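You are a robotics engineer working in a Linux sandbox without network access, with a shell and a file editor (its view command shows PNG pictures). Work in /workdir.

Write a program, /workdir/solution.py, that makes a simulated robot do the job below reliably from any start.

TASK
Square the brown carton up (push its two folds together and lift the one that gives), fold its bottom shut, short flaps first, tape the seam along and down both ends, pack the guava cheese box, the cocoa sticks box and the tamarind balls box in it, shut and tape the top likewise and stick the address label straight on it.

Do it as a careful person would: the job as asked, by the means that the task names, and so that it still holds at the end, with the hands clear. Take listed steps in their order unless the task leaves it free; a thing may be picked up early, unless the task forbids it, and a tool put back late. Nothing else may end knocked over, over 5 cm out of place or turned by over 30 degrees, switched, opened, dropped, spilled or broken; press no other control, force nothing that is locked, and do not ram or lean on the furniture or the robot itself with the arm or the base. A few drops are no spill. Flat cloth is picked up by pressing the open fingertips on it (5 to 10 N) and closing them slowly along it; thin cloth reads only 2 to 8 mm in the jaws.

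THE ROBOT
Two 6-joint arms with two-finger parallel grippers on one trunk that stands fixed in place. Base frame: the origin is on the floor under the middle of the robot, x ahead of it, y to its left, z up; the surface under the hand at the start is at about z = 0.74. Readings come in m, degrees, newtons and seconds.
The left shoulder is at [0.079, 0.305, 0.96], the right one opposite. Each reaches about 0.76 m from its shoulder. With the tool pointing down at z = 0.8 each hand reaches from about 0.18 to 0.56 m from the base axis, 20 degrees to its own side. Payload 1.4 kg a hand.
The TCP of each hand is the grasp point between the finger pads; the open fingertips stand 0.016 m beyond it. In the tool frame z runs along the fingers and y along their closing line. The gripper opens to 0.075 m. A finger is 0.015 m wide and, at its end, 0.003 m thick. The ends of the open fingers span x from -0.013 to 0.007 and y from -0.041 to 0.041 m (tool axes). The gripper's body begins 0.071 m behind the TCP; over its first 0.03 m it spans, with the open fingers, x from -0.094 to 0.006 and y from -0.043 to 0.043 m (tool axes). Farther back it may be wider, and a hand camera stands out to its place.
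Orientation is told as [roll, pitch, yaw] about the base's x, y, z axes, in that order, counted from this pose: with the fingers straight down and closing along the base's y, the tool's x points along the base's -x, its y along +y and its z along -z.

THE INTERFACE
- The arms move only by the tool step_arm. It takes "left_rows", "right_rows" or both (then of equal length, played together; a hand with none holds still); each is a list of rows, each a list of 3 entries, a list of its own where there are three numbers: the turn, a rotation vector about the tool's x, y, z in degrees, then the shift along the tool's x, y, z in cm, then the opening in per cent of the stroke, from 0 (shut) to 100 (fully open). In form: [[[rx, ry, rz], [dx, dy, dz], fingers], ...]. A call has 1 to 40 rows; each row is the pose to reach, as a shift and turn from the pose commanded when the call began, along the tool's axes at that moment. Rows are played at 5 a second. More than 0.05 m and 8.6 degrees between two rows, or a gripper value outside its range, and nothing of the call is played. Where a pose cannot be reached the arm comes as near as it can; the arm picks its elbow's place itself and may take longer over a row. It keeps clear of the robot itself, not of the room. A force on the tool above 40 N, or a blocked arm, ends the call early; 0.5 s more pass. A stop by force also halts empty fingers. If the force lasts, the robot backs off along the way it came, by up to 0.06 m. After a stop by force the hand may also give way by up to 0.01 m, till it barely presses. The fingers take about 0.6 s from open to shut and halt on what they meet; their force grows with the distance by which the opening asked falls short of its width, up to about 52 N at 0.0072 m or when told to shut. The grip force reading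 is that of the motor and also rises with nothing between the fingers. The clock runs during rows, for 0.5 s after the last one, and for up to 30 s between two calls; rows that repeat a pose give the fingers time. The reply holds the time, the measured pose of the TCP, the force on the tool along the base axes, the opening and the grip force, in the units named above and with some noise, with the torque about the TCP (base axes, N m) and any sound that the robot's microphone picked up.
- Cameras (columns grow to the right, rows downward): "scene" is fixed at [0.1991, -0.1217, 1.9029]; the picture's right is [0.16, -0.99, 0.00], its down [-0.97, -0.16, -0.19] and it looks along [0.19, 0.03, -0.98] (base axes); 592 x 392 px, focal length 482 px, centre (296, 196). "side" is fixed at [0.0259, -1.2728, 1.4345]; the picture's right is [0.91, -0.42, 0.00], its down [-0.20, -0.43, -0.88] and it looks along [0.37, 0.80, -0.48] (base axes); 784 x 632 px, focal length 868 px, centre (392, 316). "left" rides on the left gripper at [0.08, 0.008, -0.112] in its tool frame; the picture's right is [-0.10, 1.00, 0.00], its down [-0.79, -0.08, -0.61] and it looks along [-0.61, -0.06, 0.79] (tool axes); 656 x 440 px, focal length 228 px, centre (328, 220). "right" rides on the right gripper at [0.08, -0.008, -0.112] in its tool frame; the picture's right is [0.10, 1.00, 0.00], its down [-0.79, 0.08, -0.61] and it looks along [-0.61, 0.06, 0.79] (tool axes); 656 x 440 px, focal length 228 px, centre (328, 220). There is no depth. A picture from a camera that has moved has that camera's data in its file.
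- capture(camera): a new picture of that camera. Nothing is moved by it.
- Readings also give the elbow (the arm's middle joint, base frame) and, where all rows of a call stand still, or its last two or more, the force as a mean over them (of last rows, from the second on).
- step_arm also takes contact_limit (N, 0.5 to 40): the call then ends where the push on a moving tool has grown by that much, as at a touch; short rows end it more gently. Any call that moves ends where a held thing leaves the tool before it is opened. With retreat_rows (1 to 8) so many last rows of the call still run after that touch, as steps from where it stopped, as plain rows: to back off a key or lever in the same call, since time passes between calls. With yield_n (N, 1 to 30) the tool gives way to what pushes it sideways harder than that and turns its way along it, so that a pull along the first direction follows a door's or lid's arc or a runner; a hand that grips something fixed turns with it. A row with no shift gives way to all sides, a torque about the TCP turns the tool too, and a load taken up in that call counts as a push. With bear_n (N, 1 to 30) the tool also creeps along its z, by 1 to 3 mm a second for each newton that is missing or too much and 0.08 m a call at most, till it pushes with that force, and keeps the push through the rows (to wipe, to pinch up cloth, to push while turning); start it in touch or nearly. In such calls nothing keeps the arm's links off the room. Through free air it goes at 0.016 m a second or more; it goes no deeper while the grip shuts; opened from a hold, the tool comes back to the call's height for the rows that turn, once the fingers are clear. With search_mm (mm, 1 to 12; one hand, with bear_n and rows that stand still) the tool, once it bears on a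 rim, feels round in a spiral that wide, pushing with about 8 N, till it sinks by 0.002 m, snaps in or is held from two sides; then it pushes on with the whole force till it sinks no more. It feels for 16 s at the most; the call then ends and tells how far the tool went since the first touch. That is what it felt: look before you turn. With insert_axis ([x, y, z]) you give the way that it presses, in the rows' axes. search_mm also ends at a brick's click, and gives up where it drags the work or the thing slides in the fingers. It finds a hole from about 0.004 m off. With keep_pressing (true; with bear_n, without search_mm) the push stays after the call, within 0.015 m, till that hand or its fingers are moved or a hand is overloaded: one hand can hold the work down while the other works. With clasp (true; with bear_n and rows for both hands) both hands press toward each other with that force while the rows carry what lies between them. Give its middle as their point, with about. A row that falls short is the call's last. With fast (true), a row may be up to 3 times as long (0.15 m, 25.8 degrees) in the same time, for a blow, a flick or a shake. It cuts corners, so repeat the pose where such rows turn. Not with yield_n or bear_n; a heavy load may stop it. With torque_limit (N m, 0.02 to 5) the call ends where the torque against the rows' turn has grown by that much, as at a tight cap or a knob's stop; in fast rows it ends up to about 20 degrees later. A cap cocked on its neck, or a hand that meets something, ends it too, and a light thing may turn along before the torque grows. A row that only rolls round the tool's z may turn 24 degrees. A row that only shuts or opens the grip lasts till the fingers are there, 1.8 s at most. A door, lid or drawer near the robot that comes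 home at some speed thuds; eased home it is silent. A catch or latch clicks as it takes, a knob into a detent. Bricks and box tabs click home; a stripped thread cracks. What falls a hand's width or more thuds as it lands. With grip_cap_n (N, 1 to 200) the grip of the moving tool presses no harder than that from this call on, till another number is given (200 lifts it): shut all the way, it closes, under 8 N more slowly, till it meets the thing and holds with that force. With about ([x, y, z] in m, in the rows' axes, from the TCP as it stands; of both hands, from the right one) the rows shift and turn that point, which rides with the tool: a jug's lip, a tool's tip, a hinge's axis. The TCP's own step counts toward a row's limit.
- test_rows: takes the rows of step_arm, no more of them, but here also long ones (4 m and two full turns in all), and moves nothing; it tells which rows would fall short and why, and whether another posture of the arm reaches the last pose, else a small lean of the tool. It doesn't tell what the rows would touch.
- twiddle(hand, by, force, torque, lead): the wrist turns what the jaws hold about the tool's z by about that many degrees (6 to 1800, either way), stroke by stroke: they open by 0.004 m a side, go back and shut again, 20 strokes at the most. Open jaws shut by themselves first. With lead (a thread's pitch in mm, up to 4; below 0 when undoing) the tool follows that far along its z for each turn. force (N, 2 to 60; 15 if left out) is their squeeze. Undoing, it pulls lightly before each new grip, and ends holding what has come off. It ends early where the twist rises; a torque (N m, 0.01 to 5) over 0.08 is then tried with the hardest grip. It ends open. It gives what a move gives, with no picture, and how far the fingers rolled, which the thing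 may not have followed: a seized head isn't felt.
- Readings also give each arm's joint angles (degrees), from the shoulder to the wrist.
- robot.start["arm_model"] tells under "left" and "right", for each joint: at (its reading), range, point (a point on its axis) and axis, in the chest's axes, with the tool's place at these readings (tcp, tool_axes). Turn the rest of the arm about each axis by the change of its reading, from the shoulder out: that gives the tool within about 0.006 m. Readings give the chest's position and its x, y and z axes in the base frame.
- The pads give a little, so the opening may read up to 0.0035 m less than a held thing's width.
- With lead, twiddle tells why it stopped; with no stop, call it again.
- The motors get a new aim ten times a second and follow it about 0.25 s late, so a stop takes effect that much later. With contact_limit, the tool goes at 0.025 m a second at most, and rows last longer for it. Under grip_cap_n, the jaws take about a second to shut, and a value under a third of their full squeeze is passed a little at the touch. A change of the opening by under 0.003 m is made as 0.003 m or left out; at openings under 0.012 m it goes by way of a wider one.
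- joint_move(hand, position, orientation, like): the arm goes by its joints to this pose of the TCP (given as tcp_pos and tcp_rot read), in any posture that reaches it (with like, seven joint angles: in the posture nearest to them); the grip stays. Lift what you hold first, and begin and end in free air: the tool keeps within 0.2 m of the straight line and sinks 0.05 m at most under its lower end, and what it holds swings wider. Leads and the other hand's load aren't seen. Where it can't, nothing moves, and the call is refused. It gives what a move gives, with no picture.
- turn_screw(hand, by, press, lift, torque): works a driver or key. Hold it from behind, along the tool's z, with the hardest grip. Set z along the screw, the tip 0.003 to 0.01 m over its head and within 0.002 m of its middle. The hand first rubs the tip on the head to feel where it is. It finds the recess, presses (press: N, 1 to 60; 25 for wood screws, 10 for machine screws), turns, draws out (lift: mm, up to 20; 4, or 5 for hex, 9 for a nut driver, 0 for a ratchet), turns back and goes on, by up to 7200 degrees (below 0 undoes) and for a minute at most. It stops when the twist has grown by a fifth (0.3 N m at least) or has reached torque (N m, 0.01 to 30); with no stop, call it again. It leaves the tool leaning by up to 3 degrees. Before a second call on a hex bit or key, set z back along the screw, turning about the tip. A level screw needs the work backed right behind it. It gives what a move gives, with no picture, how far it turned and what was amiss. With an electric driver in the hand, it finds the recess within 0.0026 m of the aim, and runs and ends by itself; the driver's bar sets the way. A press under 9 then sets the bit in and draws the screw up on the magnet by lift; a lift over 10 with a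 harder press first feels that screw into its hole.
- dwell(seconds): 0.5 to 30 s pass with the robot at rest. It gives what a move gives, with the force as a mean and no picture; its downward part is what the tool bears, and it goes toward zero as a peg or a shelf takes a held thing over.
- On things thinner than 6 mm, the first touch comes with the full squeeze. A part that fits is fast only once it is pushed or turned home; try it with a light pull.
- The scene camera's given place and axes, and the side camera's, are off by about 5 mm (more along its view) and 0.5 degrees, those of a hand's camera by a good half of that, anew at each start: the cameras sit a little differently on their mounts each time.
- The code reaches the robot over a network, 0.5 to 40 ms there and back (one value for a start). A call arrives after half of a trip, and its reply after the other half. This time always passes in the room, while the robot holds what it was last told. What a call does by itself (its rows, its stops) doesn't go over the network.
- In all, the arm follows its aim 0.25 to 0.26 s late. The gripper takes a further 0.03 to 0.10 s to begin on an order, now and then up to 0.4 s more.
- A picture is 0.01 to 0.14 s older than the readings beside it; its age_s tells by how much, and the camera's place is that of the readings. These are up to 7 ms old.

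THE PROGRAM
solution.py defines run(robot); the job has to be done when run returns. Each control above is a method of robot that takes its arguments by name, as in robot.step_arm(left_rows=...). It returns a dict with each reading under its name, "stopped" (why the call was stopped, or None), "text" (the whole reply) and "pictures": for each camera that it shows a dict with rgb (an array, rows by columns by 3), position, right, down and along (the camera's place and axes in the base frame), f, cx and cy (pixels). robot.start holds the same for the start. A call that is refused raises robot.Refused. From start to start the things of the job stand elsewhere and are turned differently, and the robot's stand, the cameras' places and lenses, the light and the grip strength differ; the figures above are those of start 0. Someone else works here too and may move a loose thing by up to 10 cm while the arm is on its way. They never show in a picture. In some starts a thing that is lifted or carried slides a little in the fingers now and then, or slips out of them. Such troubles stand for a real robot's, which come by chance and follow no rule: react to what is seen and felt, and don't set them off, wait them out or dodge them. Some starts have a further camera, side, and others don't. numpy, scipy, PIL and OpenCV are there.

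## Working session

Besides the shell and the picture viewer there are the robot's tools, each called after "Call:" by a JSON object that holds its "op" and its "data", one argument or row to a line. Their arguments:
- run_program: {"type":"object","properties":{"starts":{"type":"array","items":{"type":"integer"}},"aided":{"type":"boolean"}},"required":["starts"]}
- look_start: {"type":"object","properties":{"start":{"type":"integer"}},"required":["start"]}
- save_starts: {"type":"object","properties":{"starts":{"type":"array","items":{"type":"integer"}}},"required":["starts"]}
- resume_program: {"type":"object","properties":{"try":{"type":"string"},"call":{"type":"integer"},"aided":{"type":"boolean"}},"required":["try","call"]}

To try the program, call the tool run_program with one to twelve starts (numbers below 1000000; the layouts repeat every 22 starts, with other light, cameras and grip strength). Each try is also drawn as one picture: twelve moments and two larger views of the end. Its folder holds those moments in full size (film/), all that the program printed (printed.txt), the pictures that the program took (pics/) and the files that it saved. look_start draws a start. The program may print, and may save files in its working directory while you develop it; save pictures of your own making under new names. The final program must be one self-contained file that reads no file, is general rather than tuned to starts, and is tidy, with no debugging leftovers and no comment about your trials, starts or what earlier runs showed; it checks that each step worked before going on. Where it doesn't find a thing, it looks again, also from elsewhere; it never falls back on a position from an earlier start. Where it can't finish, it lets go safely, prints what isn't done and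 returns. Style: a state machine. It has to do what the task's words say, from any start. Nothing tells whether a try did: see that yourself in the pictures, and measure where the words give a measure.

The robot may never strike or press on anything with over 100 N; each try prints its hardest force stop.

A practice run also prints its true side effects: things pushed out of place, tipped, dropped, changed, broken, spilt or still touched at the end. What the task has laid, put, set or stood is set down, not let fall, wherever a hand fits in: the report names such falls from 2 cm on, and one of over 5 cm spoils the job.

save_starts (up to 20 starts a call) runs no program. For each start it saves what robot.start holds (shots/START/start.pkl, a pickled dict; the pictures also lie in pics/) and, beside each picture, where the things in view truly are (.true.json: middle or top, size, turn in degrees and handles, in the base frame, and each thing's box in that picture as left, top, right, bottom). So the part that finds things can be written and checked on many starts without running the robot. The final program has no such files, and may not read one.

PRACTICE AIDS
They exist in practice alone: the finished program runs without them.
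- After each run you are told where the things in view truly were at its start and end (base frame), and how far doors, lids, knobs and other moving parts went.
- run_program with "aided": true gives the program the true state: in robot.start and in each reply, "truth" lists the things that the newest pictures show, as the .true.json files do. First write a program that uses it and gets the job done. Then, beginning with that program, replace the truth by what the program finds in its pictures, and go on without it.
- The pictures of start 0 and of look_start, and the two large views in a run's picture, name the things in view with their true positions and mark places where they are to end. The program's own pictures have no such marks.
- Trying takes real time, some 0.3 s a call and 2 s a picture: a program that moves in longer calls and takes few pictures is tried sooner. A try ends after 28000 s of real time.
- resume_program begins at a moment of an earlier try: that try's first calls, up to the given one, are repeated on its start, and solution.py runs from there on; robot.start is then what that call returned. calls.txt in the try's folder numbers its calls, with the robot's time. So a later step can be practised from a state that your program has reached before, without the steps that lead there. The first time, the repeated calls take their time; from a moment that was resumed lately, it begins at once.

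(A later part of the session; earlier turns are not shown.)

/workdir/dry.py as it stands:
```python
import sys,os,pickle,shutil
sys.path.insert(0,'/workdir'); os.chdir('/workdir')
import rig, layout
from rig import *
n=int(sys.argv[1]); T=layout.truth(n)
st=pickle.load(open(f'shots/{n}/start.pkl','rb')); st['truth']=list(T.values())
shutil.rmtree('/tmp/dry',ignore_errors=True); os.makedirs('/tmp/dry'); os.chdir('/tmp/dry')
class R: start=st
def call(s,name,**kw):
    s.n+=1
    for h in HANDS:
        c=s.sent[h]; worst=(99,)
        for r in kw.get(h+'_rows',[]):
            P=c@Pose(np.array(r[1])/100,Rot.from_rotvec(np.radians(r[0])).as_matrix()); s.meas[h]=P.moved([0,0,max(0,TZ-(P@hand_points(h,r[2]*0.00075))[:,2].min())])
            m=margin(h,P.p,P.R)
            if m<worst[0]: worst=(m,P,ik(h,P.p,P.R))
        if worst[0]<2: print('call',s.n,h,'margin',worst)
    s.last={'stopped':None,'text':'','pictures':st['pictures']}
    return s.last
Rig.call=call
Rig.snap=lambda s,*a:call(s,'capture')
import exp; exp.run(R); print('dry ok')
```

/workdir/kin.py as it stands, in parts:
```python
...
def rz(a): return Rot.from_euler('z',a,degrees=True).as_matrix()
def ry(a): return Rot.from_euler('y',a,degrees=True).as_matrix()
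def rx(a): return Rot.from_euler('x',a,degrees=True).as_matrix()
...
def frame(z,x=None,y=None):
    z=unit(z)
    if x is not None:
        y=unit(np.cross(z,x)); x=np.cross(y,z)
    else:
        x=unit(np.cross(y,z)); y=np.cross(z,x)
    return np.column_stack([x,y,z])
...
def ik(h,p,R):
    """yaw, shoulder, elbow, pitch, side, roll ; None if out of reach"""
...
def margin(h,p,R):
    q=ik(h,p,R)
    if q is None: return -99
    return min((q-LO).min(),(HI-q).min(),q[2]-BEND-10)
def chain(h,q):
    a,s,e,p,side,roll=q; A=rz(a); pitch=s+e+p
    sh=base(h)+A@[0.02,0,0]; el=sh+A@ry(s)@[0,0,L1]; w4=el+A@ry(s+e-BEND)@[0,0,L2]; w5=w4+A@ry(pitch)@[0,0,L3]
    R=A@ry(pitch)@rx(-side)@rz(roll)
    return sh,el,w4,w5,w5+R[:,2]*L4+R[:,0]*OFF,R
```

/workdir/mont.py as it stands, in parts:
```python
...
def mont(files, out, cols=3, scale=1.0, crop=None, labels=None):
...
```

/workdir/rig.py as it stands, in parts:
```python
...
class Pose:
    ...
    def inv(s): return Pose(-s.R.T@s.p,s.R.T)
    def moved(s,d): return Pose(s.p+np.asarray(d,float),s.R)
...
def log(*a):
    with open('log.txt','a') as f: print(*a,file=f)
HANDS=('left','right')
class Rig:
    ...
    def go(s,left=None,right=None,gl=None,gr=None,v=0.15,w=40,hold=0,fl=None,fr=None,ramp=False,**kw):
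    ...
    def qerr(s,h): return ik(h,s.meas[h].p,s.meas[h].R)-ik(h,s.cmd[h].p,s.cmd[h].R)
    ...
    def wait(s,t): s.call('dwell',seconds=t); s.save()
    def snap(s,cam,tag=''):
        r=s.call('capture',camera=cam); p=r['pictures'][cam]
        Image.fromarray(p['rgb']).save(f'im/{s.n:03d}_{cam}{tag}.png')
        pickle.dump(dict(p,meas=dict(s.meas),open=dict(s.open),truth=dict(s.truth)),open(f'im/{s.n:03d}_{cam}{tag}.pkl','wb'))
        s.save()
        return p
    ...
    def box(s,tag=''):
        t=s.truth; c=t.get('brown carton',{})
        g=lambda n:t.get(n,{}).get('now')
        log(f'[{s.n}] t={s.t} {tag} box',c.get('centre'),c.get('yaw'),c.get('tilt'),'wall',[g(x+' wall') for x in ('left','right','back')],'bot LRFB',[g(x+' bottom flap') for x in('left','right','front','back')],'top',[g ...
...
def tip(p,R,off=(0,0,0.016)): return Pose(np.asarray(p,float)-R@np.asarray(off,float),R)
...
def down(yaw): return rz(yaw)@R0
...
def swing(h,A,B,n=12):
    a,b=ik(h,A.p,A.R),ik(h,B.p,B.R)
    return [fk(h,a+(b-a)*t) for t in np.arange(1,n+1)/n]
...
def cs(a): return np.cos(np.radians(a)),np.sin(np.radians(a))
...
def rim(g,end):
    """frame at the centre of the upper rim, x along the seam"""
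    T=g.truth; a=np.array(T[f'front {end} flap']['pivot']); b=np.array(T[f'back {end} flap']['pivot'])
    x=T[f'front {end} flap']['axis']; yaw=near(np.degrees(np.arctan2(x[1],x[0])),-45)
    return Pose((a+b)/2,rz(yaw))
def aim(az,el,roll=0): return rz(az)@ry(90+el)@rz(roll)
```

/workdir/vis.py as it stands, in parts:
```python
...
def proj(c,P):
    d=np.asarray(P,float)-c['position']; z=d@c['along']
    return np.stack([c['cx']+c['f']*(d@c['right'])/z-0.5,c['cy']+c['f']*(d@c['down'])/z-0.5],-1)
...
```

```bash
cd /workdir; W=170 ./L 3 0.7
```

```text
runs/024_start2
[46] t=56.3 at 90 box [0.338, -0.213, 0.861] -49.0 90 wall [81.5, 81.5, 98.5] bot LRFB [0.0, -0.5, -1.4, 3.4] top [-1.3, None, 1.4, -2.5]
[ 0.3 -0.9 -0.2  2.1 -0.7  0.5] [ 0.7 -0.7  0.9 -2.7 -1.4 -2.5]
[47] t=59.3 back box [0.323, -0.181, 0.869] -42.0 94 wall [59.7, 59.7, 120.3] bot LRFB [0.0, -0.5, -1.4, 3.5] top [-1.3, None, 1.2, 1.7]
[-0.1 -0.1 -0.  -0.7  0.  -0.7] [ 0.5 -1.3  1.9 -0.7 -1.8  1.3]
[49] t=62.6 at 115 box [0.334, -0.263, 0.866] -61.0 92 wall [107.4, 107.4, 72.6] bot LRFB [0.0, -0.5, -1.4, 3.8] top [-1.3, None, 1.2, 2.6]
[ 0.3 -0.2  0.1  0.8 -1.1  0.5] [ 0.3 -1.2  1.6 -1.2 -1.9 -2. ]
[50] t=65.3 back box [0.316, -0.192, 0.882] -43.0 100 wall [61.6, 61.6, 118.4] bot LRFB [0.0, -1.4, -1.4, 8.4] top [-1.3, None, 1.2, 5.1]
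[ 0.1 -0.2  0.5 -1.5  0.3 -1.1] [ 0.5 -1.2  2.3  0.3 -2.1  1.4]
[52] t=68.2 at 135 box [0.339, -0.293, 0.882] -69.0 99 wall [126.3, 126.3, 53.7] bot LRFB [-3.7, -1.4, -1.4, 10.1] top [-2.2, None, 1.2, 7.5]
[ 0.  -0.3  0.1  0.8 -1.1  0.7] [ 0.2 -1.2  1.7 -1.2 -3.8 -2.1]
[53] t=70.4 back box [0.329, -0.219, 0.883] -42.0 100 wall [72.7, 72.7, 107.3] bot LRFB [-1.4, -1.4, -1.4, 8.8] top [-1.5, None, 1.2, 6.1]
[ 0.1 -0.3 -0.5  0.2  0.4 -0.5] [ 0.4 -1.4  2.8 -0.4 -2.2  1. ]
[55] t=72.8 at 150 box [0.341, -0.303, 0.885] -74.0 100 wall [135.0, 135.0, 45.0] bot LRFB [-6.7, -1.4, -1.4, 12.5] top [-4.5, None, 1.2, 9.3]
[ 0.  -0.5  0.6  2.2 -2.2  1.1] [ 0.1 -0.8  1.3 -1.7 -5.1 -2.5]
[56] t=75.1 back box [0.331, -0.229, 0.881] -46.0 99 wall [80.8, 80.8, 99.2] bot LRFB [-1.5, -1.4, -1.4, 7.7] top [-1.4, None, 1.2, 5.7]
[ 0.2 -0.1  0.   0.2  0.2 -0.8] [ 0.5 -1.2  2.3 -0.3 -2.   1.2]
[58] t=77.4 at 165 box [0.352, -0.294, 0.87] -77.0 90 wall [135.0, 135.0, 45.0] bot LRFB [-3.8, -1.4, -1.4, 8.2] top [-5.4, None, 1.2, 10.6]
[-0.2  0.   0.   5.5 -3.   1.9] [ 0.  -0.9  1.1 -4.8 -6.  -4.7]
[59] t=79.6 back box [0.34, -0.235, 0.867] -52.0 90 wall [84.6, 84.6, 95.4] bot LRFB [-1.5, -1.4, -1.4, 2.3] top [-1.5, None, 1.2, 3.6]
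[ 0.1 -0.2  0.1  0.4  0.3 -0.5] [ 0.2 -1.8  2.1 -2.  -4.   0.5]
```

```bash
cd /workdir; cat > exp.py <<'E'
from rig import *
def run(robot):
    g=Rig(robot,('024_start2',58))
    D=np.array([0.39,-0.06,0.872]); H=Pose([0.041,-0.095,0],frame([0,1,0],x=[-1,0,0]))
    def both(a):
        yaw=-45-max(0,a-60)*0.4; C=Pose(D,rz(yaw)@rx(-90)); W=Pose(D,rz(yaw+a))
        return tip(W@[-0.115,0.002,0.02],aim(yaw+a*0.85-72,30,-75)),C@H
    g.wait(20)
    w=[both(a) for a in np.linspace(165,70,6)]
    g.go(left=[x[0] for x in w],right=[x[1] for x in w],v=0.08,w=25); g.box(f'back')
    g.wait(20); g.box()
    P=g.cmd['right'].moved([0.01,-0.03,-0.008])
    g.go(right=P,v=0.03); g.box()
    g.go(gr=60,hold=2); g.go(right=Pose(P.p+[-0.01,-0.01,0.07],rz(45)@ry(-15)@rz(-45)@P.R),left=g.cmd['left'].moved([0,0.06,0.08])); g.go(right=swing('right',g.cmd['right'],Pose([0.45,-0.35,1.05],aim(20,55))))
    g.snap('side'); g.snap('scene'); g.box('let go'); M=rim(g,'bottom'); log(M)
    yaw=np.degrees(np.arctan2(M.R[1,0],M.R[0,0]))
    Rl=aim(yaw,45); Rr=aim(yaw+80,58,0)
    def fold(a,r=0.05):
        x=0.108-r*cs(a)[1]; z=r*cs(a)[0]
        return tip(M@[-x,0,z],Rl),tip(M@[x,0.01,z],Rr)
    l,r=fold(-35,0.06); g.go(left=l,right=[r.moved([0,0,0.07]),r],gl=0,gr=0)
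    for top in (45,90):
        w=[fold(a) for a in np.linspace(-20,top,8)]
        g.go(left=[x[0] for x in w],right=[x[1] for x in w],v=0.05); g.snap('side'); g.box(f'at {top}'); log(g.qerr('left').round(1),g.qerr('right').round(1))
        w=w[::-1]; g.go(left=[x[0] for x in w],right=[x[1] for x in w],v=0.05); g.box(f'back')
E
python3 dry.py 2
```

```text
dry ok
```

Call:
{"op": "resume_program", "data": {
  "try": "024_start2",
  "call": 58,
  "aided": true
}}

```text
start 2: the program ran to its end; ended at 140 s after 16 calls; force stops 0; side effects: parcel left bottom is still touched; parcel back bottom is still touched; picture: runs/025_start2/film.png
truly, at the start (base frame, m): brown carton middle [0.399, -0.11, 0.742], turned -3.0 degrees; guava cheese box middle [0.344, 0.06, 0.756], turned 5.0 degrees; brown carton inside top [0.397, -0.154, 0.813], turned -3.0 degrees; cocoa sticks box middle [0.426, 0.144, 0.758], turned -18.0 degrees; tamarind balls box middle [0.479, 0.315, 0.759], turned 31.0 degrees; address label middle [0.589, 0.226, 0.815], turned -120.0 degrees; brown carton left bottom flap middle [0.359, -0.19, 0.748], turned to 0.0 degrees (shut 90.0, open 0.0); brown carton left wall middle [0.364, -0.107, 0.748], turned to 2.0 degrees (shut 90.0, open 0.0); brown carton front bottom flap middle [0.394, -0.196, 0.742], turned to 0.0 degrees (shut 90.0, open 0.0); brown carton left top flap middle [0.369, -0.025, 0.748], turned to 0.0 degrees (shut 90.0, open 0.0); brown carton front top flap middle [0.405, -0.023, 0.742], turned to 0.0 degrees (shut 90.0, open 0.0); brown carton back bottom flap middle [0.534, -0.204, 0.751], turned to 0.0 degrees (shut 90.0, open 0.0); brown carton back wall middle [0.539, -0.118, 0.751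], turned to 178.0 degrees (shut 90.0, open 0.0); brown carton back top flap middle [0.544, -0.032, 0.751], turned to 0.0 degrees (shut 90.0, open 0.0); brown carton right top flap middle [0.579, -0.038, 0.744], turned to -0.0 degrees (shut 90.0, open 0.0); label feeder middle [0.622, 0.207, 0.777], turned -120.0 degrees
truly, at the end (base frame, m): brown carton middle [0.3, -0.245, 0.872], turned -22.0 degrees; guava cheese box middle [0.344, 0.06, 0.756], turned 5.0 degrees; brown carton inside top [0.331, -0.182, 0.919], turned -22.0 degrees; cocoa sticks box middle [0.426, 0.144, 0.758], turned -18.0 degrees; tamarind balls box middle [0.479, 0.315, 0.759], turned 31.0 degrees; address label middle [0.589, 0.226, 0.815], turned -120.0 degrees; brown carton left bottom flap middle [0.259, -0.16, 0.965], turned to 4.7 degrees (shut 90.0, open 0.0); brown carton right bottom flap middle [0.451, -0.236, 0.942], turned to 5.3 degrees (shut 90.0, open 0.0); brown carton back bottom flap middle [0.407, -0.137, 0.957], turned to -14.5 degrees (shut 90.0, open 0.0); brown carton left wall middle [0.25, -0.151, 0.884], turned to 69.0 degrees (shut 90.0, open 0.0); brown carton back wall middle [0.396, -0.138, 0.872], turned to 111.0 degrees (shut 90.0, open 0.0); brown carton right wall middle [0.446, -0.231, 0.86], turned to 69.0 degrees (shut 90.0, open 0.0); brown carton front bottom flap middle [0.307, -0.252, 0.958], turned to -1.5 degrees (shut 90.0, open 0.0); brown carton left top flap middle [0.242, -0.145, 0.802], turned to -0.9 degrees (shut 90.0, open 0.0); brown carton back top flap middle [0.389, -0.131, 0.786], turned to -0.2 degrees (shut 90.0, open 0.0); brown carton right top flap middle [0.439, -0.225, 0.778], turned to -0.3 degrees (shut 90.0, open 0.0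)
truly, parts that move: brown carton left bottom flap turns from 90 (shut) to 0 (open) degrees: 0 at the start, -6.7 to 6.5 on the way, 4.7 at the end; brown carton left wall turns from 90 (shut) to 0 (open) degrees: 2 at the start, 2 to 135 on the way, 69 at the end; brown carton front bottom flap turns from 90 (shut) to 0 (open) degrees: 0 at the start, -4.6 to 0 on the way, -1.5 at the end; brown carton left top flap turns from 90 (shut) to 0 (open) degrees: 0 at the start, -5.4 to 0 on the way, -0.9 at the end; brown carton front top flap turns from 90 (shut) to 0 (open) degrees: 0 at the start, 0 to 1.5 on the way, 0.6 at the end; brown carton back bottom flap turns from 90 (shut) to 0 (open) degrees: 0 at the start, -15.7 to 12.5 on the way, -14.5 at the end; brown carton back wall turns from 90 (shut) to 0 (open) degrees: 178 at the start, 45 to 178 on the way, 111 at the end; brown carton back top flap turns from 90 (shut) to 0 (open) degrees: 0 at the start, -2.5 to 10.7 on the way, -0.2 at the end
```

```bash
cd /workdir; W=170 ./L 2 0.8
```

```text
runs/025_start2
[60] t=100.7 back box [0.356, -0.235, 0.863] -46.0 88 wall [89.8, 89.8, 90.2] bot LRFB [-1.5, -1.3, -1.4, -0.7] top [-0.9, None, 0.0, 0.1]
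[61] t=121.2  box [0.356, -0.235, 0.863] -46.0 89 wall [89.8, 89.8, 90.2] bot LRFB [-1.5, -1.3, -1.4, -0.7] top [-0.9, None, 0.0, 0.1]
[62] t=122.9  box [0.353, -0.24, 0.862] -44.0 90 wall [77.6, 77.6, 102.4] bot LRFB [-1.5, -1.3, -1.4, 1.6] top [-0.9, None, 0.6, 0.1]
[67] t=128.1 let go box [0.352, -0.24, 0.861] -44.0 90 wall [77.6, 77.6, 102.4] bot LRFB [-1.5, -1.3, -1.4, 1.5] top [-0.9, -0.3, 0.6, None]
[0.412, -0.2, 0.912] [180.0, 0.0, 135.4]
[70] t=133.2 at 45 box [0.319, -0.257, 0.861] -20.0 90 wall [48.3, 48.3, 131.7] bot LRFB [1.5, 8.3, -1.4, -3.6] top [-0.9, -0.3, None, -0.3]
[-0.2 -1.1  0.4  1.  -0.4 -0.8] [-0.  -0.7  0.9 -5.2 -2.3 -1.4]
[71] t=135.2 back box [0.316, -0.255, 0.861] -24.0 88 wall [69.8, 69.8, 110.2] bot LRFB [1.0, 1.4, -1.4, -1.6] top [-0.9, -0.3, None, -0.2]
[73] t=137.7 at 90 box [0.316, -0.224, 0.861] -17.0 90 wall [27.6, 27.6, 152.4] bot LRFB [6.5, 18.1, -4.6, -15.7] top [-0.9, -0.3, None, -0.5]
[-0.1 -1.6  0.  -2.  -0.5 -0.4] [ 0.1 -0.8  0.5 -3.9 -2.7 -0.8]
[74] t=140.5 back box [0.3, -0.245, 0.872] -22.0 88 wall [69.0, 69.0, 111.0] bot LRFB [4.7, 5.3, -1.5, -14.5] top [-0.9, -0.3, None, -0.2]
```

View /workdir/tmp/a.png

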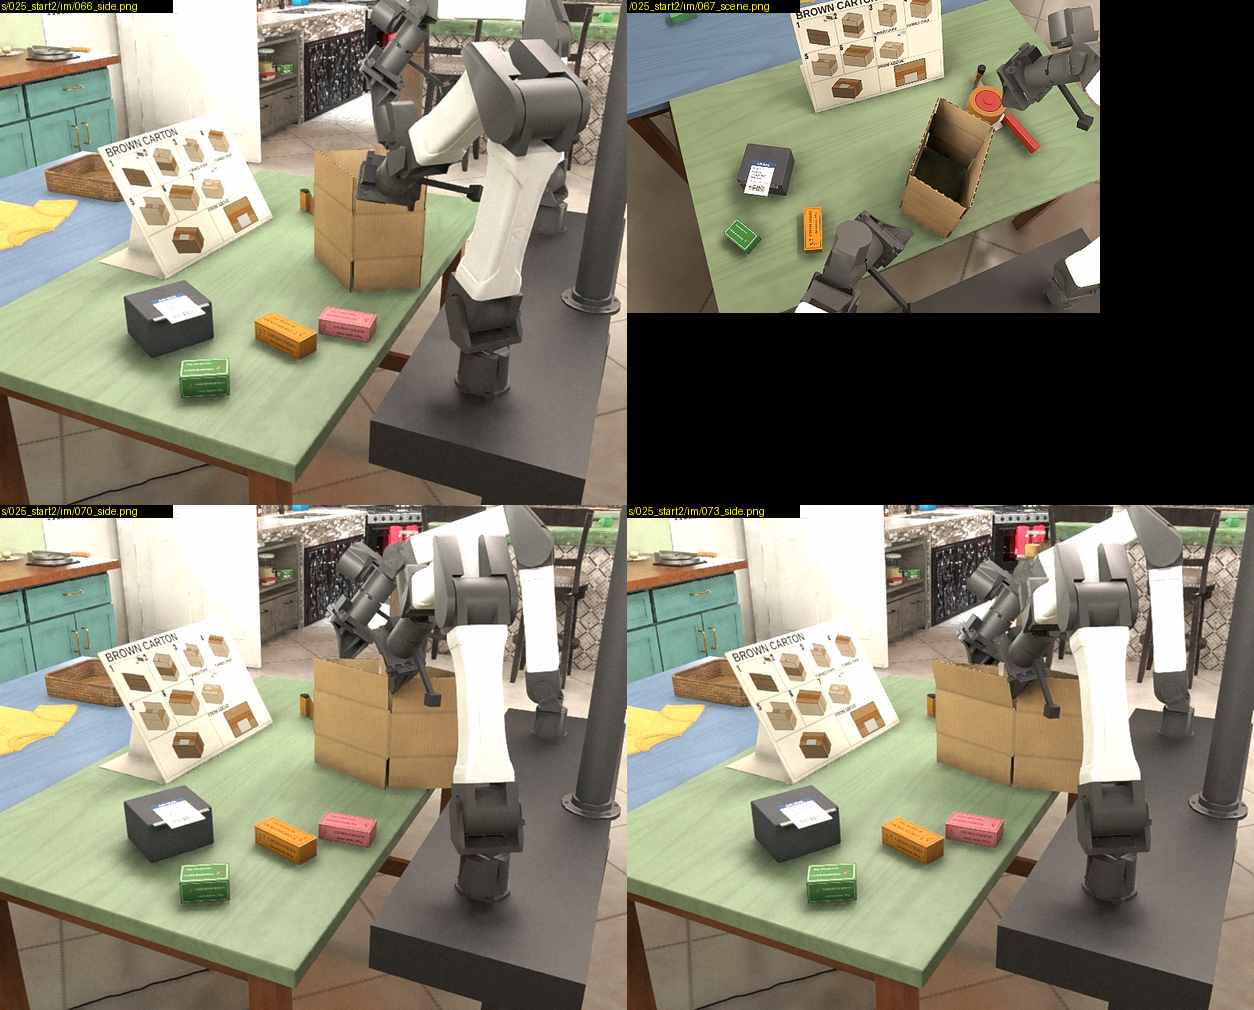

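```bash
cd /workdir; cat > body.py <<'E'
from rig import *
def line(a,b,r,n): return [np.r_[np.array(a)+(np.array(b)-a)*t,r] for t in np.linspace(0,1,n)]
def hand_balls(h,o):
    S=[]
    for s in(1,-1):
        y=lambda t:s*(o/2+t)
        S+=[(0,y(.002),.012,.004),(-.002,y(.004),0,.007),(-.004,y(.006),-.016,.01),(-.024,y(.006),-.018,.008)]
        S+=line((-.006,y(.011),-.036),(-.04,y(.011),-.036),.013,3)+line((-.006,y(.012),-.056),(-.083,y(.012),-.056),.013,4)
        S+=line((-.01,s*.027,-.086),(-.078,s*.027,-.086),.02,3)
    S+=line((-.044,0,-.11),(-.044,0,-.166),.036,3)
    c=0.008 if h=='left' else -0.008
    S+=[(.088,c,-.122,.019)]+line((.01,c,-.145),(.06,c,-.13),.008,4)
    return np.array(S)
def body(h,P,o=0.0):
    q=ik(h,P.p,P.R); S=hand_balls(h,o); S[:,:3]=P@S[:,:3]
    if q is None: return S
    sh,el,w4,w5,_,_=chain(h,q); A=rz(q[0]); x=A@ry(q[1]+q[2]+q[3])@[1,0,0]; up=A@ry(q[1]+q[2])@[-0.06,0,0]
    arm=line(w5-0.045*x,w5-0.08*x,.036,2)+line(w4,(w4+w5)/2,.04,2)+line(w4,el+up,.036,7)[1:]+line(el,sh,.045,7)
    return np.vstack([S,arm])
GUN=np.array(line((-.14,-.017,0),(-.03,-.017,0),.02,5)+[(.038+.03*np.cos(a),.0075+.03*np.sin(a),0,.031) for a in np.arange(6)*np.pi/3]+[(x,y,z,.013) for x,y in((.1415,-.0505),(.125,-.03),(.1,-.035)) for z in(-.018,0,.018)])
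def moved(P,S): return np.c_[P@S[:,:3],S[:,3]]
def gap(A,B): return (np.linalg.norm(A[:,None,:3]-B[None,:,:3],axis=2)-A[:,None,3]-B[None,:,3]).min()
def boxgap(S,P,lo,hi):
    p=P.inv()@S[:,:3]; d=np.maximum(lo-p,p-hi)
    return (np.linalg.norm(np.maximum(d,0),axis=1)+np.minimum(d.max(1),0)-S[:,3]).min()
I=Pose([0,0,0],np.eye(3))
def plate(S): return boxgap(S,I,np.array([-.2,-.42,.84]),np.array([.15,.42,.89]))
if __name__=='__main__':
    from vis import *
    ims=[]
    for f in ('runs/017_start4/im/013_side.pkl','runs/020_start21/im/026_side.pkl'):
        c=ld(f); im=c['rgb'].copy()
        for h in HANDS:
            for s in body(h,c['meas'][h],c['open'][h]):
                u=proj(c,s[:3]); cv2.circle(im,tuple(int(x) for x in u),int(c['f']*s[3]/((s[:3]-c['position'])@c['along'])),(255,0,0) if h=='left' else (0,255,255),1)
        ims.append(Image.fromarray(im))
    mont(ims,'tmp/a.png',2,1)
E
python3 body.py
```

```text
(no output)
```

View /workdir/tmp/a.png

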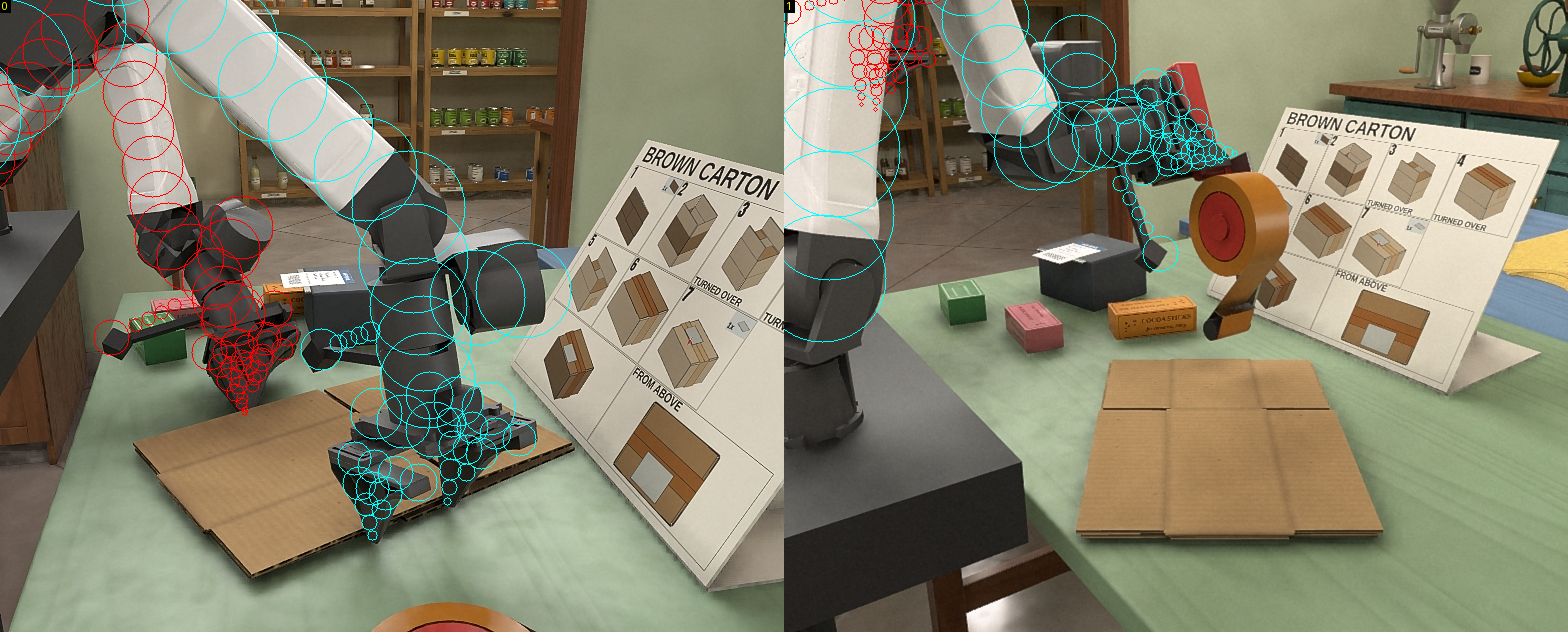

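```bash
cd /workdir; cat > feas.py <<'E'
from body import *
def short(M,yaw,el,er):
    m=99
    for a in(-30,90):
        x=0.108-0.05*cs(a)[1]; z=0.05*cs(a)[0]
        l=tip(M@[-x,0,z],aim(yaw,el)); r=tip(M@[x,0,z],aim(yaw+180,er))
        m=min(m,margin('left',l.p,l.R),margin('right',r.p,r.R))
    return m,gap(body('left',l,.075),body('right',r,.075))
for yaw in(-90,-105,-120):
  print('yaw',yaw)
  for x in(.5,.45,.4,.35,.3):
    print(x,[max((int(short(Pose([x,y,.912],rz(yaw)),yaw,45,e)[0]),e) for e in(20,30,45,60)) for y in(0,-.05,-.1,-.15,-.2,-.25)])
print(short(Pose([.4,-.1,.912],rz(-90)),-90,45,45))
E
python3 feas.py
```

```text
yaw -90
0.5 [(15, 45), (8, 45), (1, 60), (-3, 60), (-99, 60), (-99, 60)]
0.45 [(24, 45), (16, 45), (10, 60), (5, 60), (0, 60), (-99, 60)]
0.4 [(29, 45), (21, 45), (14, 60), (9, 60), (3, 60), (-2, 60)]
0.35 [(33, 45), (23, 45), (16, 60), (10, 60), (5, 60), (0, 60)]
0.3 [(35, 45), (23, 60), (16, 60), (10, 60), (4, 60), (-5, 60)]
yaw -105
0.5 [(-99, 60), (-99, 60), (-99, 60), (-99, 60), (-99, 60), (-99, 60)]
0.45 [(-5, 60), (0, 60), (1, 60), (-99, 60), (-99, 60), (-99, 60)]
0.4 [(6, 60), (12, 60), (17, 60), (20, 60), (14, 60), (-99, 60)]
0.35 [(13, 60), (20, 60), (26, 45), (19, 60), (13, 60), (7, 60)]
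0.3 [(18, 60), (26, 60), (23, 60), (15, 60), (9, 60), (4, 60)]
yaw -120
0.5 [(-99, 60), (-99, 60), (-99, 60), (-99, 60), (-99, 60), (-99, 60)]
0.45 [(-99, 60), (-99, 60), (-99, 60), (-99, 60), (-99, 60), (-99, 60)]
0.4 [(-99, 60), (-99, 60), (-99, 60), (-99, 60), (-99, 60), (-99, 60)]
0.35 [(-8, 60), (-4, 60), (-2, 60), (-3, 60), (-99, 60), (-99, 60)]
0.3 [(0, 60), (5, 60), (10, 60), (13, 60), (13, 60), (1, 60)]
(np.float64(11.959924617624694), np.float64(0.07444365081389595))
```

```bash
cd /workdir; cat > exp.py <<'E'
from rig import *
def run(robot):
    g=Rig(robot,('025_start2',62))
    P=Pose([0.44,-0.07,0.958],down(-86))
    g.go(left=Pose([0.38,0.1,1.02],aim(-70,50)),right=[g.cmd['right'].moved([0,0,0.006]),P.moved([0,0,0.005]),P],v=0.06,w=20); g.box()
    g.go(gr=60,hold=2); g.go(right=Pose(P.p+[-0.0,-0.01,0.07],rz(30)@ry(-20)@rz(-30)@P.R)); g.go(right=swing('right',g.cmd['right'],Pose([0.4,-0.25,1.04],aim(60,50))))
    g.snap('scene'); g.box('let go'); M=rim(g,'bottom'); log(M)
    yaw=np.degrees(np.arctan2(M.R[1,0],M.R[0,0]))
    def fold(a,r=0.05):
        x=0.108-r*cs(a)[1]; z=r*cs(a)[0]; e=np.interp(a,[60,120],[50,65])
        return tip(M@[-x,0,z],aim(yaw,e)),tip(M@[x,0,z],aim(yaw+180,e)@rx(-8))
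    l,r=fold(-35,0.06); g.go(left=l,right=[r.moved([0,0,0.04]),r],gl=100,gr=100)
    for top in (30,90,120):
        w=[fold(a) for a in np.linspace(-20,top,8)]
        g.go(left=[x[0] for x in w],right=[x[1] for x in w],v=0.05); g.snap('scene'); g.box(f'at {top}'); log(g.qerr('left').round(1),g.qerr('right').round(1),g.force)
        w=w[::-1]; g.go(left=[x[0] for x in w],right=[x[1] for x in w],v=0.05); g.box(f'back')
E
python3 dry.py 2
```

```text
call 68 right margin (-99, [0.4695, -0.2817, 1.0249] [4.6, -39.0, 102.7], None)
call 69 right margin (-99, [0.5166, -0.3, 0.9722] [8.0, -40.0, 135.4], None)Traceback (most recent call last):
  File "/workdir/dry.py", line 22, in <module>
    import exp; exp.run(R); print('dry ok')
                ~~~~~~~^^^
  File "/workdir/exp.py", line 15, in run
    g.go(left=[x[0] for x in w],right=[x[1] for x in w],v=0.05); g.snap('scene'); g.box(f'at {top}'); log(g.qerr('left').round(1),g.qerr('right').round(1),g.force)
                                                                                                                                  ~~~~~~^^^^^^^^^
  File "/workdir/rig.py", line 104, in qerr
    def qerr(s,h): return ik(h,s.meas[h].p,s.meas[h].R)-ik(h,s.cmd[h].p,s.cmd[h].R)
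                          ~~~~~~~~~~~~~~~~~~~~~~~~~~~~~^~~~~~~~~~~~~~~~~~~~~~~~~~~~
TypeError: unsupported operand type(s) for -: 'NoneType' and 'NoneType'
```

Call:
{"op": "resume_program", "data": {
  "try": "025_start2",
  "call": 62,
  "aided": true
}}

```text
start 2: the program ran to its end; ended at 138 s after 6 calls; force stops 0; side effects: none; picture: runs/026_start2/film.png
truly, at the start (base frame, m): brown carton middle [0.399, -0.11, 0.742], turned -3.0 degrees; guava cheese box middle [0.344, 0.06, 0.756], turned 5.0 degrees; brown carton inside top [0.397, -0.154, 0.813], turned -3.0 degrees; cocoa sticks box middle [0.426, 0.144, 0.758], turned -18.0 degrees; tamarind balls box middle [0.479, 0.315, 0.759], turned 31.0 degrees; address label middle [0.589, 0.226, 0.815], turned -120.0 degrees; brown carton left bottom flap middle [0.359, -0.19, 0.748], turned to 0.0 degrees (shut 90.0, open 0.0); brown carton left wall middle [0.364, -0.107, 0.748], turned to 2.0 degrees (shut 90.0, open 0.0); brown carton front bottom flap middle [0.394, -0.196, 0.742], turned to 0.0 degrees (shut 90.0, open 0.0); brown carton left top flap middle [0.369, -0.025, 0.748], turned to 0.0 degrees (shut 90.0, open 0.0); brown carton front top flap middle [0.405, -0.023, 0.742], turned to 0.0 degrees (shut 90.0, open 0.0); brown carton back bottom flap middle [0.534, -0.204, 0.751], turned to 0.0 degrees (shut 90.0, open 0.0); brown carton back wall middle [0.539, -0.118, 0.751], turned to 178.0 degrees (shut 90.0, open 0.0); brown carton back top flap middle [0.544, -0.032, 0.751], turned to 0.0 degrees (shut 90.0, open 0.0); brown carton right top flap middle [0.579, -0.038, 0.744], turned to -0.0 degrees (shut 90.0, open 0.0); label feeder middle [0.622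, 0.207, 0.777], turned -120.0 degrees
truly, at the end (base frame, m): brown carton middle [0.306, -0.152, 0.861], turned -80.0 degrees; guava cheese box middle [0.344, 0.06, 0.756], turned 5.0 degrees; brown carton inside top [0.377, -0.14, 0.906], turned -80.0 degrees; cocoa sticks box middle [0.426, 0.144, 0.758], turned -18.0 degrees; tamarind balls box middle [0.479, 0.315, 0.759], turned 31.0 degrees; address label middle [0.589, 0.226, 0.815], turned -120.0 degrees; brown carton right bottom flap middle [0.395, -0.249, 0.944], turned to -1.3 degrees (shut 90.0, open 0.0); brown carton left bottom flap middle [0.359, -0.037, 0.944], turned to -1.5 degrees (shut 90.0, open 0.0); brown carton left wall middle [0.36, -0.038, 0.861], turned to 87.3 degrees (shut 90.0, open 0.0); brown carton back bottom flap middle [0.448, -0.135, 0.948], turned to 1.3 degrees (shut 90.0, open 0.0); brown carton right wall middle [0.395, -0.249, 0.861], turned to 87.3 degrees (shut 90.0, open 0.0); brown carton front bottom flap middle [0.305, -0.152, 0.948], turned to -1.4 degrees (shut 90.0, open 0.0); brown carton back wall middle [0.448, -0.134, 0.861], turned to 92.7 degrees (shut 90.0, open 0.0); brown carton left top flap middle [0.36, -0.037, 0.779], turned to -0.9 degrees (shut 90.0, open 0.0); brown carton right top flap middle [0.395, -0.249, 0.779], turned to -0.3 degrees (shut 90.0, open 0.0); brown carton back top flap middle [0.448, -0.134, 0.775], turned to 0.0 degrees (shut 90.0, open 0.0)
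truly, parts that move: brown carton left bottom flap turns from 90 (shut) to 0 (open) degrees: 0 at the start, -3.8 to 0 on the way, -1.5 at the end; brown carton left wall turns from 90 (shut) to 0 (open) degrees: 2 at the start, 2 to 135 on the way, 87.3 at the end; brown carton front bottom flap turns from 90 (shut) to 0 (open) degrees: 0 at the start, -1.4 to 0 on the way, -1.4 at the end; brown carton left top flap turns from 90 (shut) to 0 (open) degrees: 0 at the start, -5.4 to 0 on the way, -0.9 at the end; brown carton front top flap turns from 90 (shut) to 0 (open) degrees: 0 at the start, 0 to 1.2 on the way, 0.6 at the end; brown carton back bottom flap turns from 90 (shut) to 0 (open) degrees: 0 at the start, -0.7 to 8.2 on the way, 1.3 at the end; brown carton back wall turns from 90 (shut) to 0 (open) degrees: 178 at the start, 45 to 178 on the way, 92.7 at the end; brown carton back top flap turns from 90 (shut) to 0 (open) degrees: 0 at the start, 0 to 10.7 on the way, 0 at the end
```

```bash
cd /workdir; W=170 ./L 2 1
```

```text
runs/026_start2
[63] t=129.8  box [0.306, -0.152, 0.861] -80.0 90 wall [87.3, 87.3, 92.7] bot LRFB [-1.5, -1.3, -1.4, 2.4] top [-0.9, None, 0.6, 0.0]
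[67] t=136.6 let go box [0.306, -0.152, 0.861] -80.0 90 wall [87.3, 87.3, 92.7] bot LRFB [-1.5, -1.3, -1.4, 1.3] top [-0.9, -0.3, None, 0.0]
[0.377, -0.143, 0.912] [180.0, 0.0, 99.7]
   ! 68 ['right hand out of reach, approached as far as the arm can: row 4 (row 4: joint 4 at its end (1 is at the shoulder); short by 0.01 m and 9.0 degrees)']
    ~~~~~~~^^^^^^^
  File "/workdir/exp.py", line 12, in run
    l,r=fold(-35,0.06); g.go(left=l,right=[r.moved([0,0,0.04]),r],gl=100,gr=100)
                        ~~~~^^^^^^^^^^^^^^^^^^^^^^^^^^^^^^^^^^^^^^^^^^^^^^^^^^^^
  File "/workdir/rig.py", line 99, in go
    return s.play(paths,**kw)
           ~~~~~~^^^^^^^^^^^^
RuntimeError: reach
```

```bash
cd /workdir; cat > exp.py <<'E'
from rig import *
def run(robot):
    g=Rig(robot,('026_start2',67))
    yaw=-92
    def fold(a,r=0.05,y=-0.12):
        M=Pose([0.377,y,0.912],rz(yaw))
        x=0.108-r*cs(a)[1]; z=r*cs(a)[0]; e=np.interp(a,[60,120],[55,65])
        return tip(M@[-x,0,z],aim(yaw,e)),tip(M@[x,0,z],aim(yaw+180,e))
    l,r=fold(-35,0.06,-0.143); g.go(left=l,right=swing('right',g.cmd['right'],r),gl=100,gr=100); g.box()
    for top in (30,90,120):
        w=[fold(a) for a in np.linspace(-10,top,8)]
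        g.go(left=[x[0] for x in w],right=[x[1] for x in w],v=0.05); g.snap('scene'); g.box(f'at {top}'); log(g.qerr('left').round(1),g.qerr('right').round(1),g.force)
        w=w[::-1]; g.go(left=[x[0] for x in w],right=[x[1] for x in w],v=0.05); g.box(f'back')
E
python3 dry.py 2
```

```text
dry ok
```

Call:
{"op": "resume_program", "data": {
  "try": "026_start2",
  "call": 67,
  "aided": true
}}

```text
start 2: the program ran to its end; ended at 153 s after 10 calls; force stops 0; side effects: parcel back bottom is still touched; parcel left bottom is still touched; picture: runs/027_start2/film.png
truly, at the start (base frame, m): brown carton middle [0.399, -0.11, 0.742], turned -3.0 degrees; guava cheese box middle [0.344, 0.06, 0.756], turned 5.0 degrees; brown carton inside top [0.397, -0.154, 0.813], turned -3.0 degrees; cocoa sticks box middle [0.426, 0.144, 0.758], turned -18.0 degrees; tamarind balls box middle [0.479, 0.315, 0.759], turned 31.0 degrees; address label middle [0.589, 0.226, 0.815], turned -120.0 degrees; brown carton left bottom flap middle [0.359, -0.19, 0.748], turned to 0.0 degrees (shut 90.0, open 0.0); brown carton left wall middle [0.364, -0.107, 0.748], turned to 2.0 degrees (shut 90.0, open 0.0); brown carton front bottom flap middle [0.394, -0.196, 0.742], turned to 0.0 degrees (shut 90.0, open 0.0); brown carton left top flap middle [0.369, -0.025, 0.748], turned to 0.0 degrees (shut 90.0, open 0.0); brown carton front top flap middle [0.405, -0.023, 0.742], turned to 0.0 degrees (shut 90.0, open 0.0); brown carton back bottom flap middle [0.534, -0.204, 0.751], turned to 0.0 degrees (shut 90.0, open 0.0); brown carton back wall middle [0.539, -0.118, 0.751], turned to 178.0 degrees (shut 90.0, open 0.0); brown carton back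 top flap middle [0.544, -0.032, 0.751], turned to 0.0 degrees (shut 90.0, open 0.0); brown carton right top flap middle [0.579, -0.038, 0.744], turned to -0.0 degrees (shut 90.0, open 0.0); label feeder middle [0.622, 0.207, 0.777], turned -120.0 degrees
truly, at the end (base frame, m): brown carton middle [0.28, -0.08, 0.866], turned -48.0 degrees; guava cheese box middle [0.344, 0.06, 0.756], turned 5.0 degrees; brown carton inside top [0.326, -0.045, 0.928], turned -48.0 degrees; cocoa sticks box middle [0.426, 0.144, 0.758], turned -18.0 degrees; tamarind balls box middle [0.479, 0.315, 0.759], turned 31.0 degrees; address label middle [0.589, 0.226, 0.815], turned -120.0 degrees; brown carton back bottom flap middle [0.409, -0.07, 0.977], turned to -7.2 degrees (shut 90.0, open 0.0); brown carton right bottom flap middle [0.408, -0.163, 0.95], turned to 2.6 degrees (shut 90.0, open 0.0); brown carton back wall middle [0.418, -0.052, 0.893], turned to 119.6 degrees (shut 90.0, open 0.0); brown carton left bottom flap middle [0.268, -0.01, 0.967], turned to 6.5 degrees (shut 90.0, open 0.0); brown carton left wall middle [0.279, 0.014, 0.889], turned to 60.4 degrees (shut 90.0, open 0.0); brown carton right wall middle [0.42, -0.145, 0.87], turned to 60.4 degrees (shut 90.0, open 0.0); brown carton front bottom flap middle [0.267, -0.101, 0.949], turned to -1.5 degrees (shut 90.0, open 0.0); brown carton back top flap middle [0.431, -0.03, 0.811], turned to -1.3 degrees (shut 90.0, open 0.0); brown carton left top flap middle [0.29, 0.034, 0.81], turned to -1.4 degrees (shut 90.0, open 0.0); brown carton front top flap middle [0.292, -0.059, 0.783], turned to -0.2 degrees (shut 90.0, open 0.0)
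truly, parts that move: brown carton left bottom flap turns from 90 (shut) to 0 (open) degrees: 0 at the start, -3.8 to 18.6 on the way, 6.5 at the end; brown carton left wall turns from 90 (shut) to 0 (open) degrees: 2 at the start, 2 to 135 on the way, 60.4 at the end; brown carton front bottom flap turns from 90 (shut) to 0 (open) degrees: 0 at the start, -11.6 to 0 on the way, -1.5 at the end; brown carton left top flap turns from 90 (shut) to 0 (open) degrees: 0 at the start, -5.4 to 0 on the way, -1.4 at the end; brown carton front top flap turns from 90 (shut) to 0 (open) degrees: 0 at the start, -0.4 to 1.2 on the way, -0.2 at the end; brown carton back bottom flap turns from 90 (shut) to 0 (open) degrees: 0 at the start, -7.2 to 8.2 on the way, -7.2 at the end; brown carton back wall turns from 90 (shut) to 0 (open) degrees: 178 at the start, 45 to 178 on the way, 119.6 at the end; brown carton back top flap turns from 90 (shut) to 0 (open) degrees: 0 at the start, -8.7 to 10.7 on the way, -1.3 at the end
```

```bash
cd /workdir; W=170 ./L 3 0.9
```

```text
runs/027_start2
[68] t=138.7  box [0.306, -0.152, 0.861] -80.0 90 wall [87.3, 87.3, 92.7] bot LRFB [-1.5, -1.3, -1.4, 1.3] top [-0.9, -0.3, 0.6, None]
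[70] t=141.0 at 30 box [0.302, -0.119, 0.861] -74.0 90 wall [73.3, 73.3, 106.7] bot LRFB [18.6, 15.6, -2.9, -2.0] top [-0.9, -0.3, None, 0.1]
[ 0.4 -0.4  0.3  2.   1.   0.7] [-0.  -0.7  1.1 -1.1 -4.  -0.6] {'left': array([-8.2, 10.9, -0.7]), 'right': array([ 6.5, -7.5,  3.9])}
[71] t=142.4 back box [0.302, -0.12, 0.861] -73.0 90 wall [73.4, 73.4, 106.6] bot LRFB [5.5, 2.6, -1.4, -1.5] top [-0.9, -0.3, 0.6, None]
[73] t=144.7 at 90 box [0.277, -0.124, 0.861] -26.0 90 wall [27.3, 27.3, 152.7] bot LRFB [6.8, 7.7, -4.8, -5.8] top [None, -0.3, -0.3, -8.7]
[ 0.4 -1.3 -0.7  0.6 -4.5 -2. ] [ 0.1 -0.6  0.7 -0.6 -1.  -0.4] {'left': array([ 0.2,  4. , 16.2]), 'right': array([ 2.3, -3.7,  3.6])}
[74] t=147.2 back box [0.292, -0.113, 0.862] -46.0 79 wall [68.4, 68.4, 111.6] bot LRFB [5.5, 2.6, -1.5, -5.8] top [-0.9, -0.3, None, -0.6]
[76] t=150.1 at 120 box [0.295, -0.102, 0.861] -23.0 90 wall [11.9, 11.9, 168.1] bot LRFB [12.1, 7.3, -11.6, -6.7] top [None, -0.3, -0.4, -3.7]
[ 0.7 -1.8 -1.1 -4.2 -7.2 -4.7] [ 0.2 -0.8  0.9 -2.8  0.4 -0.5] {'left': array([ 2.5,  2.9, 22.4]), 'right': array([ 2.7, -3.4,  6.2])}
[77] t=153.1 back box [0.28, -0.08, 0.866] -48.0 75 wall [60.4, 60.4, 119.6] bot LRFB [6.5, 2.6, -1.5, -7.2] top [-1.4, None, -0.2, -1.3]
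```

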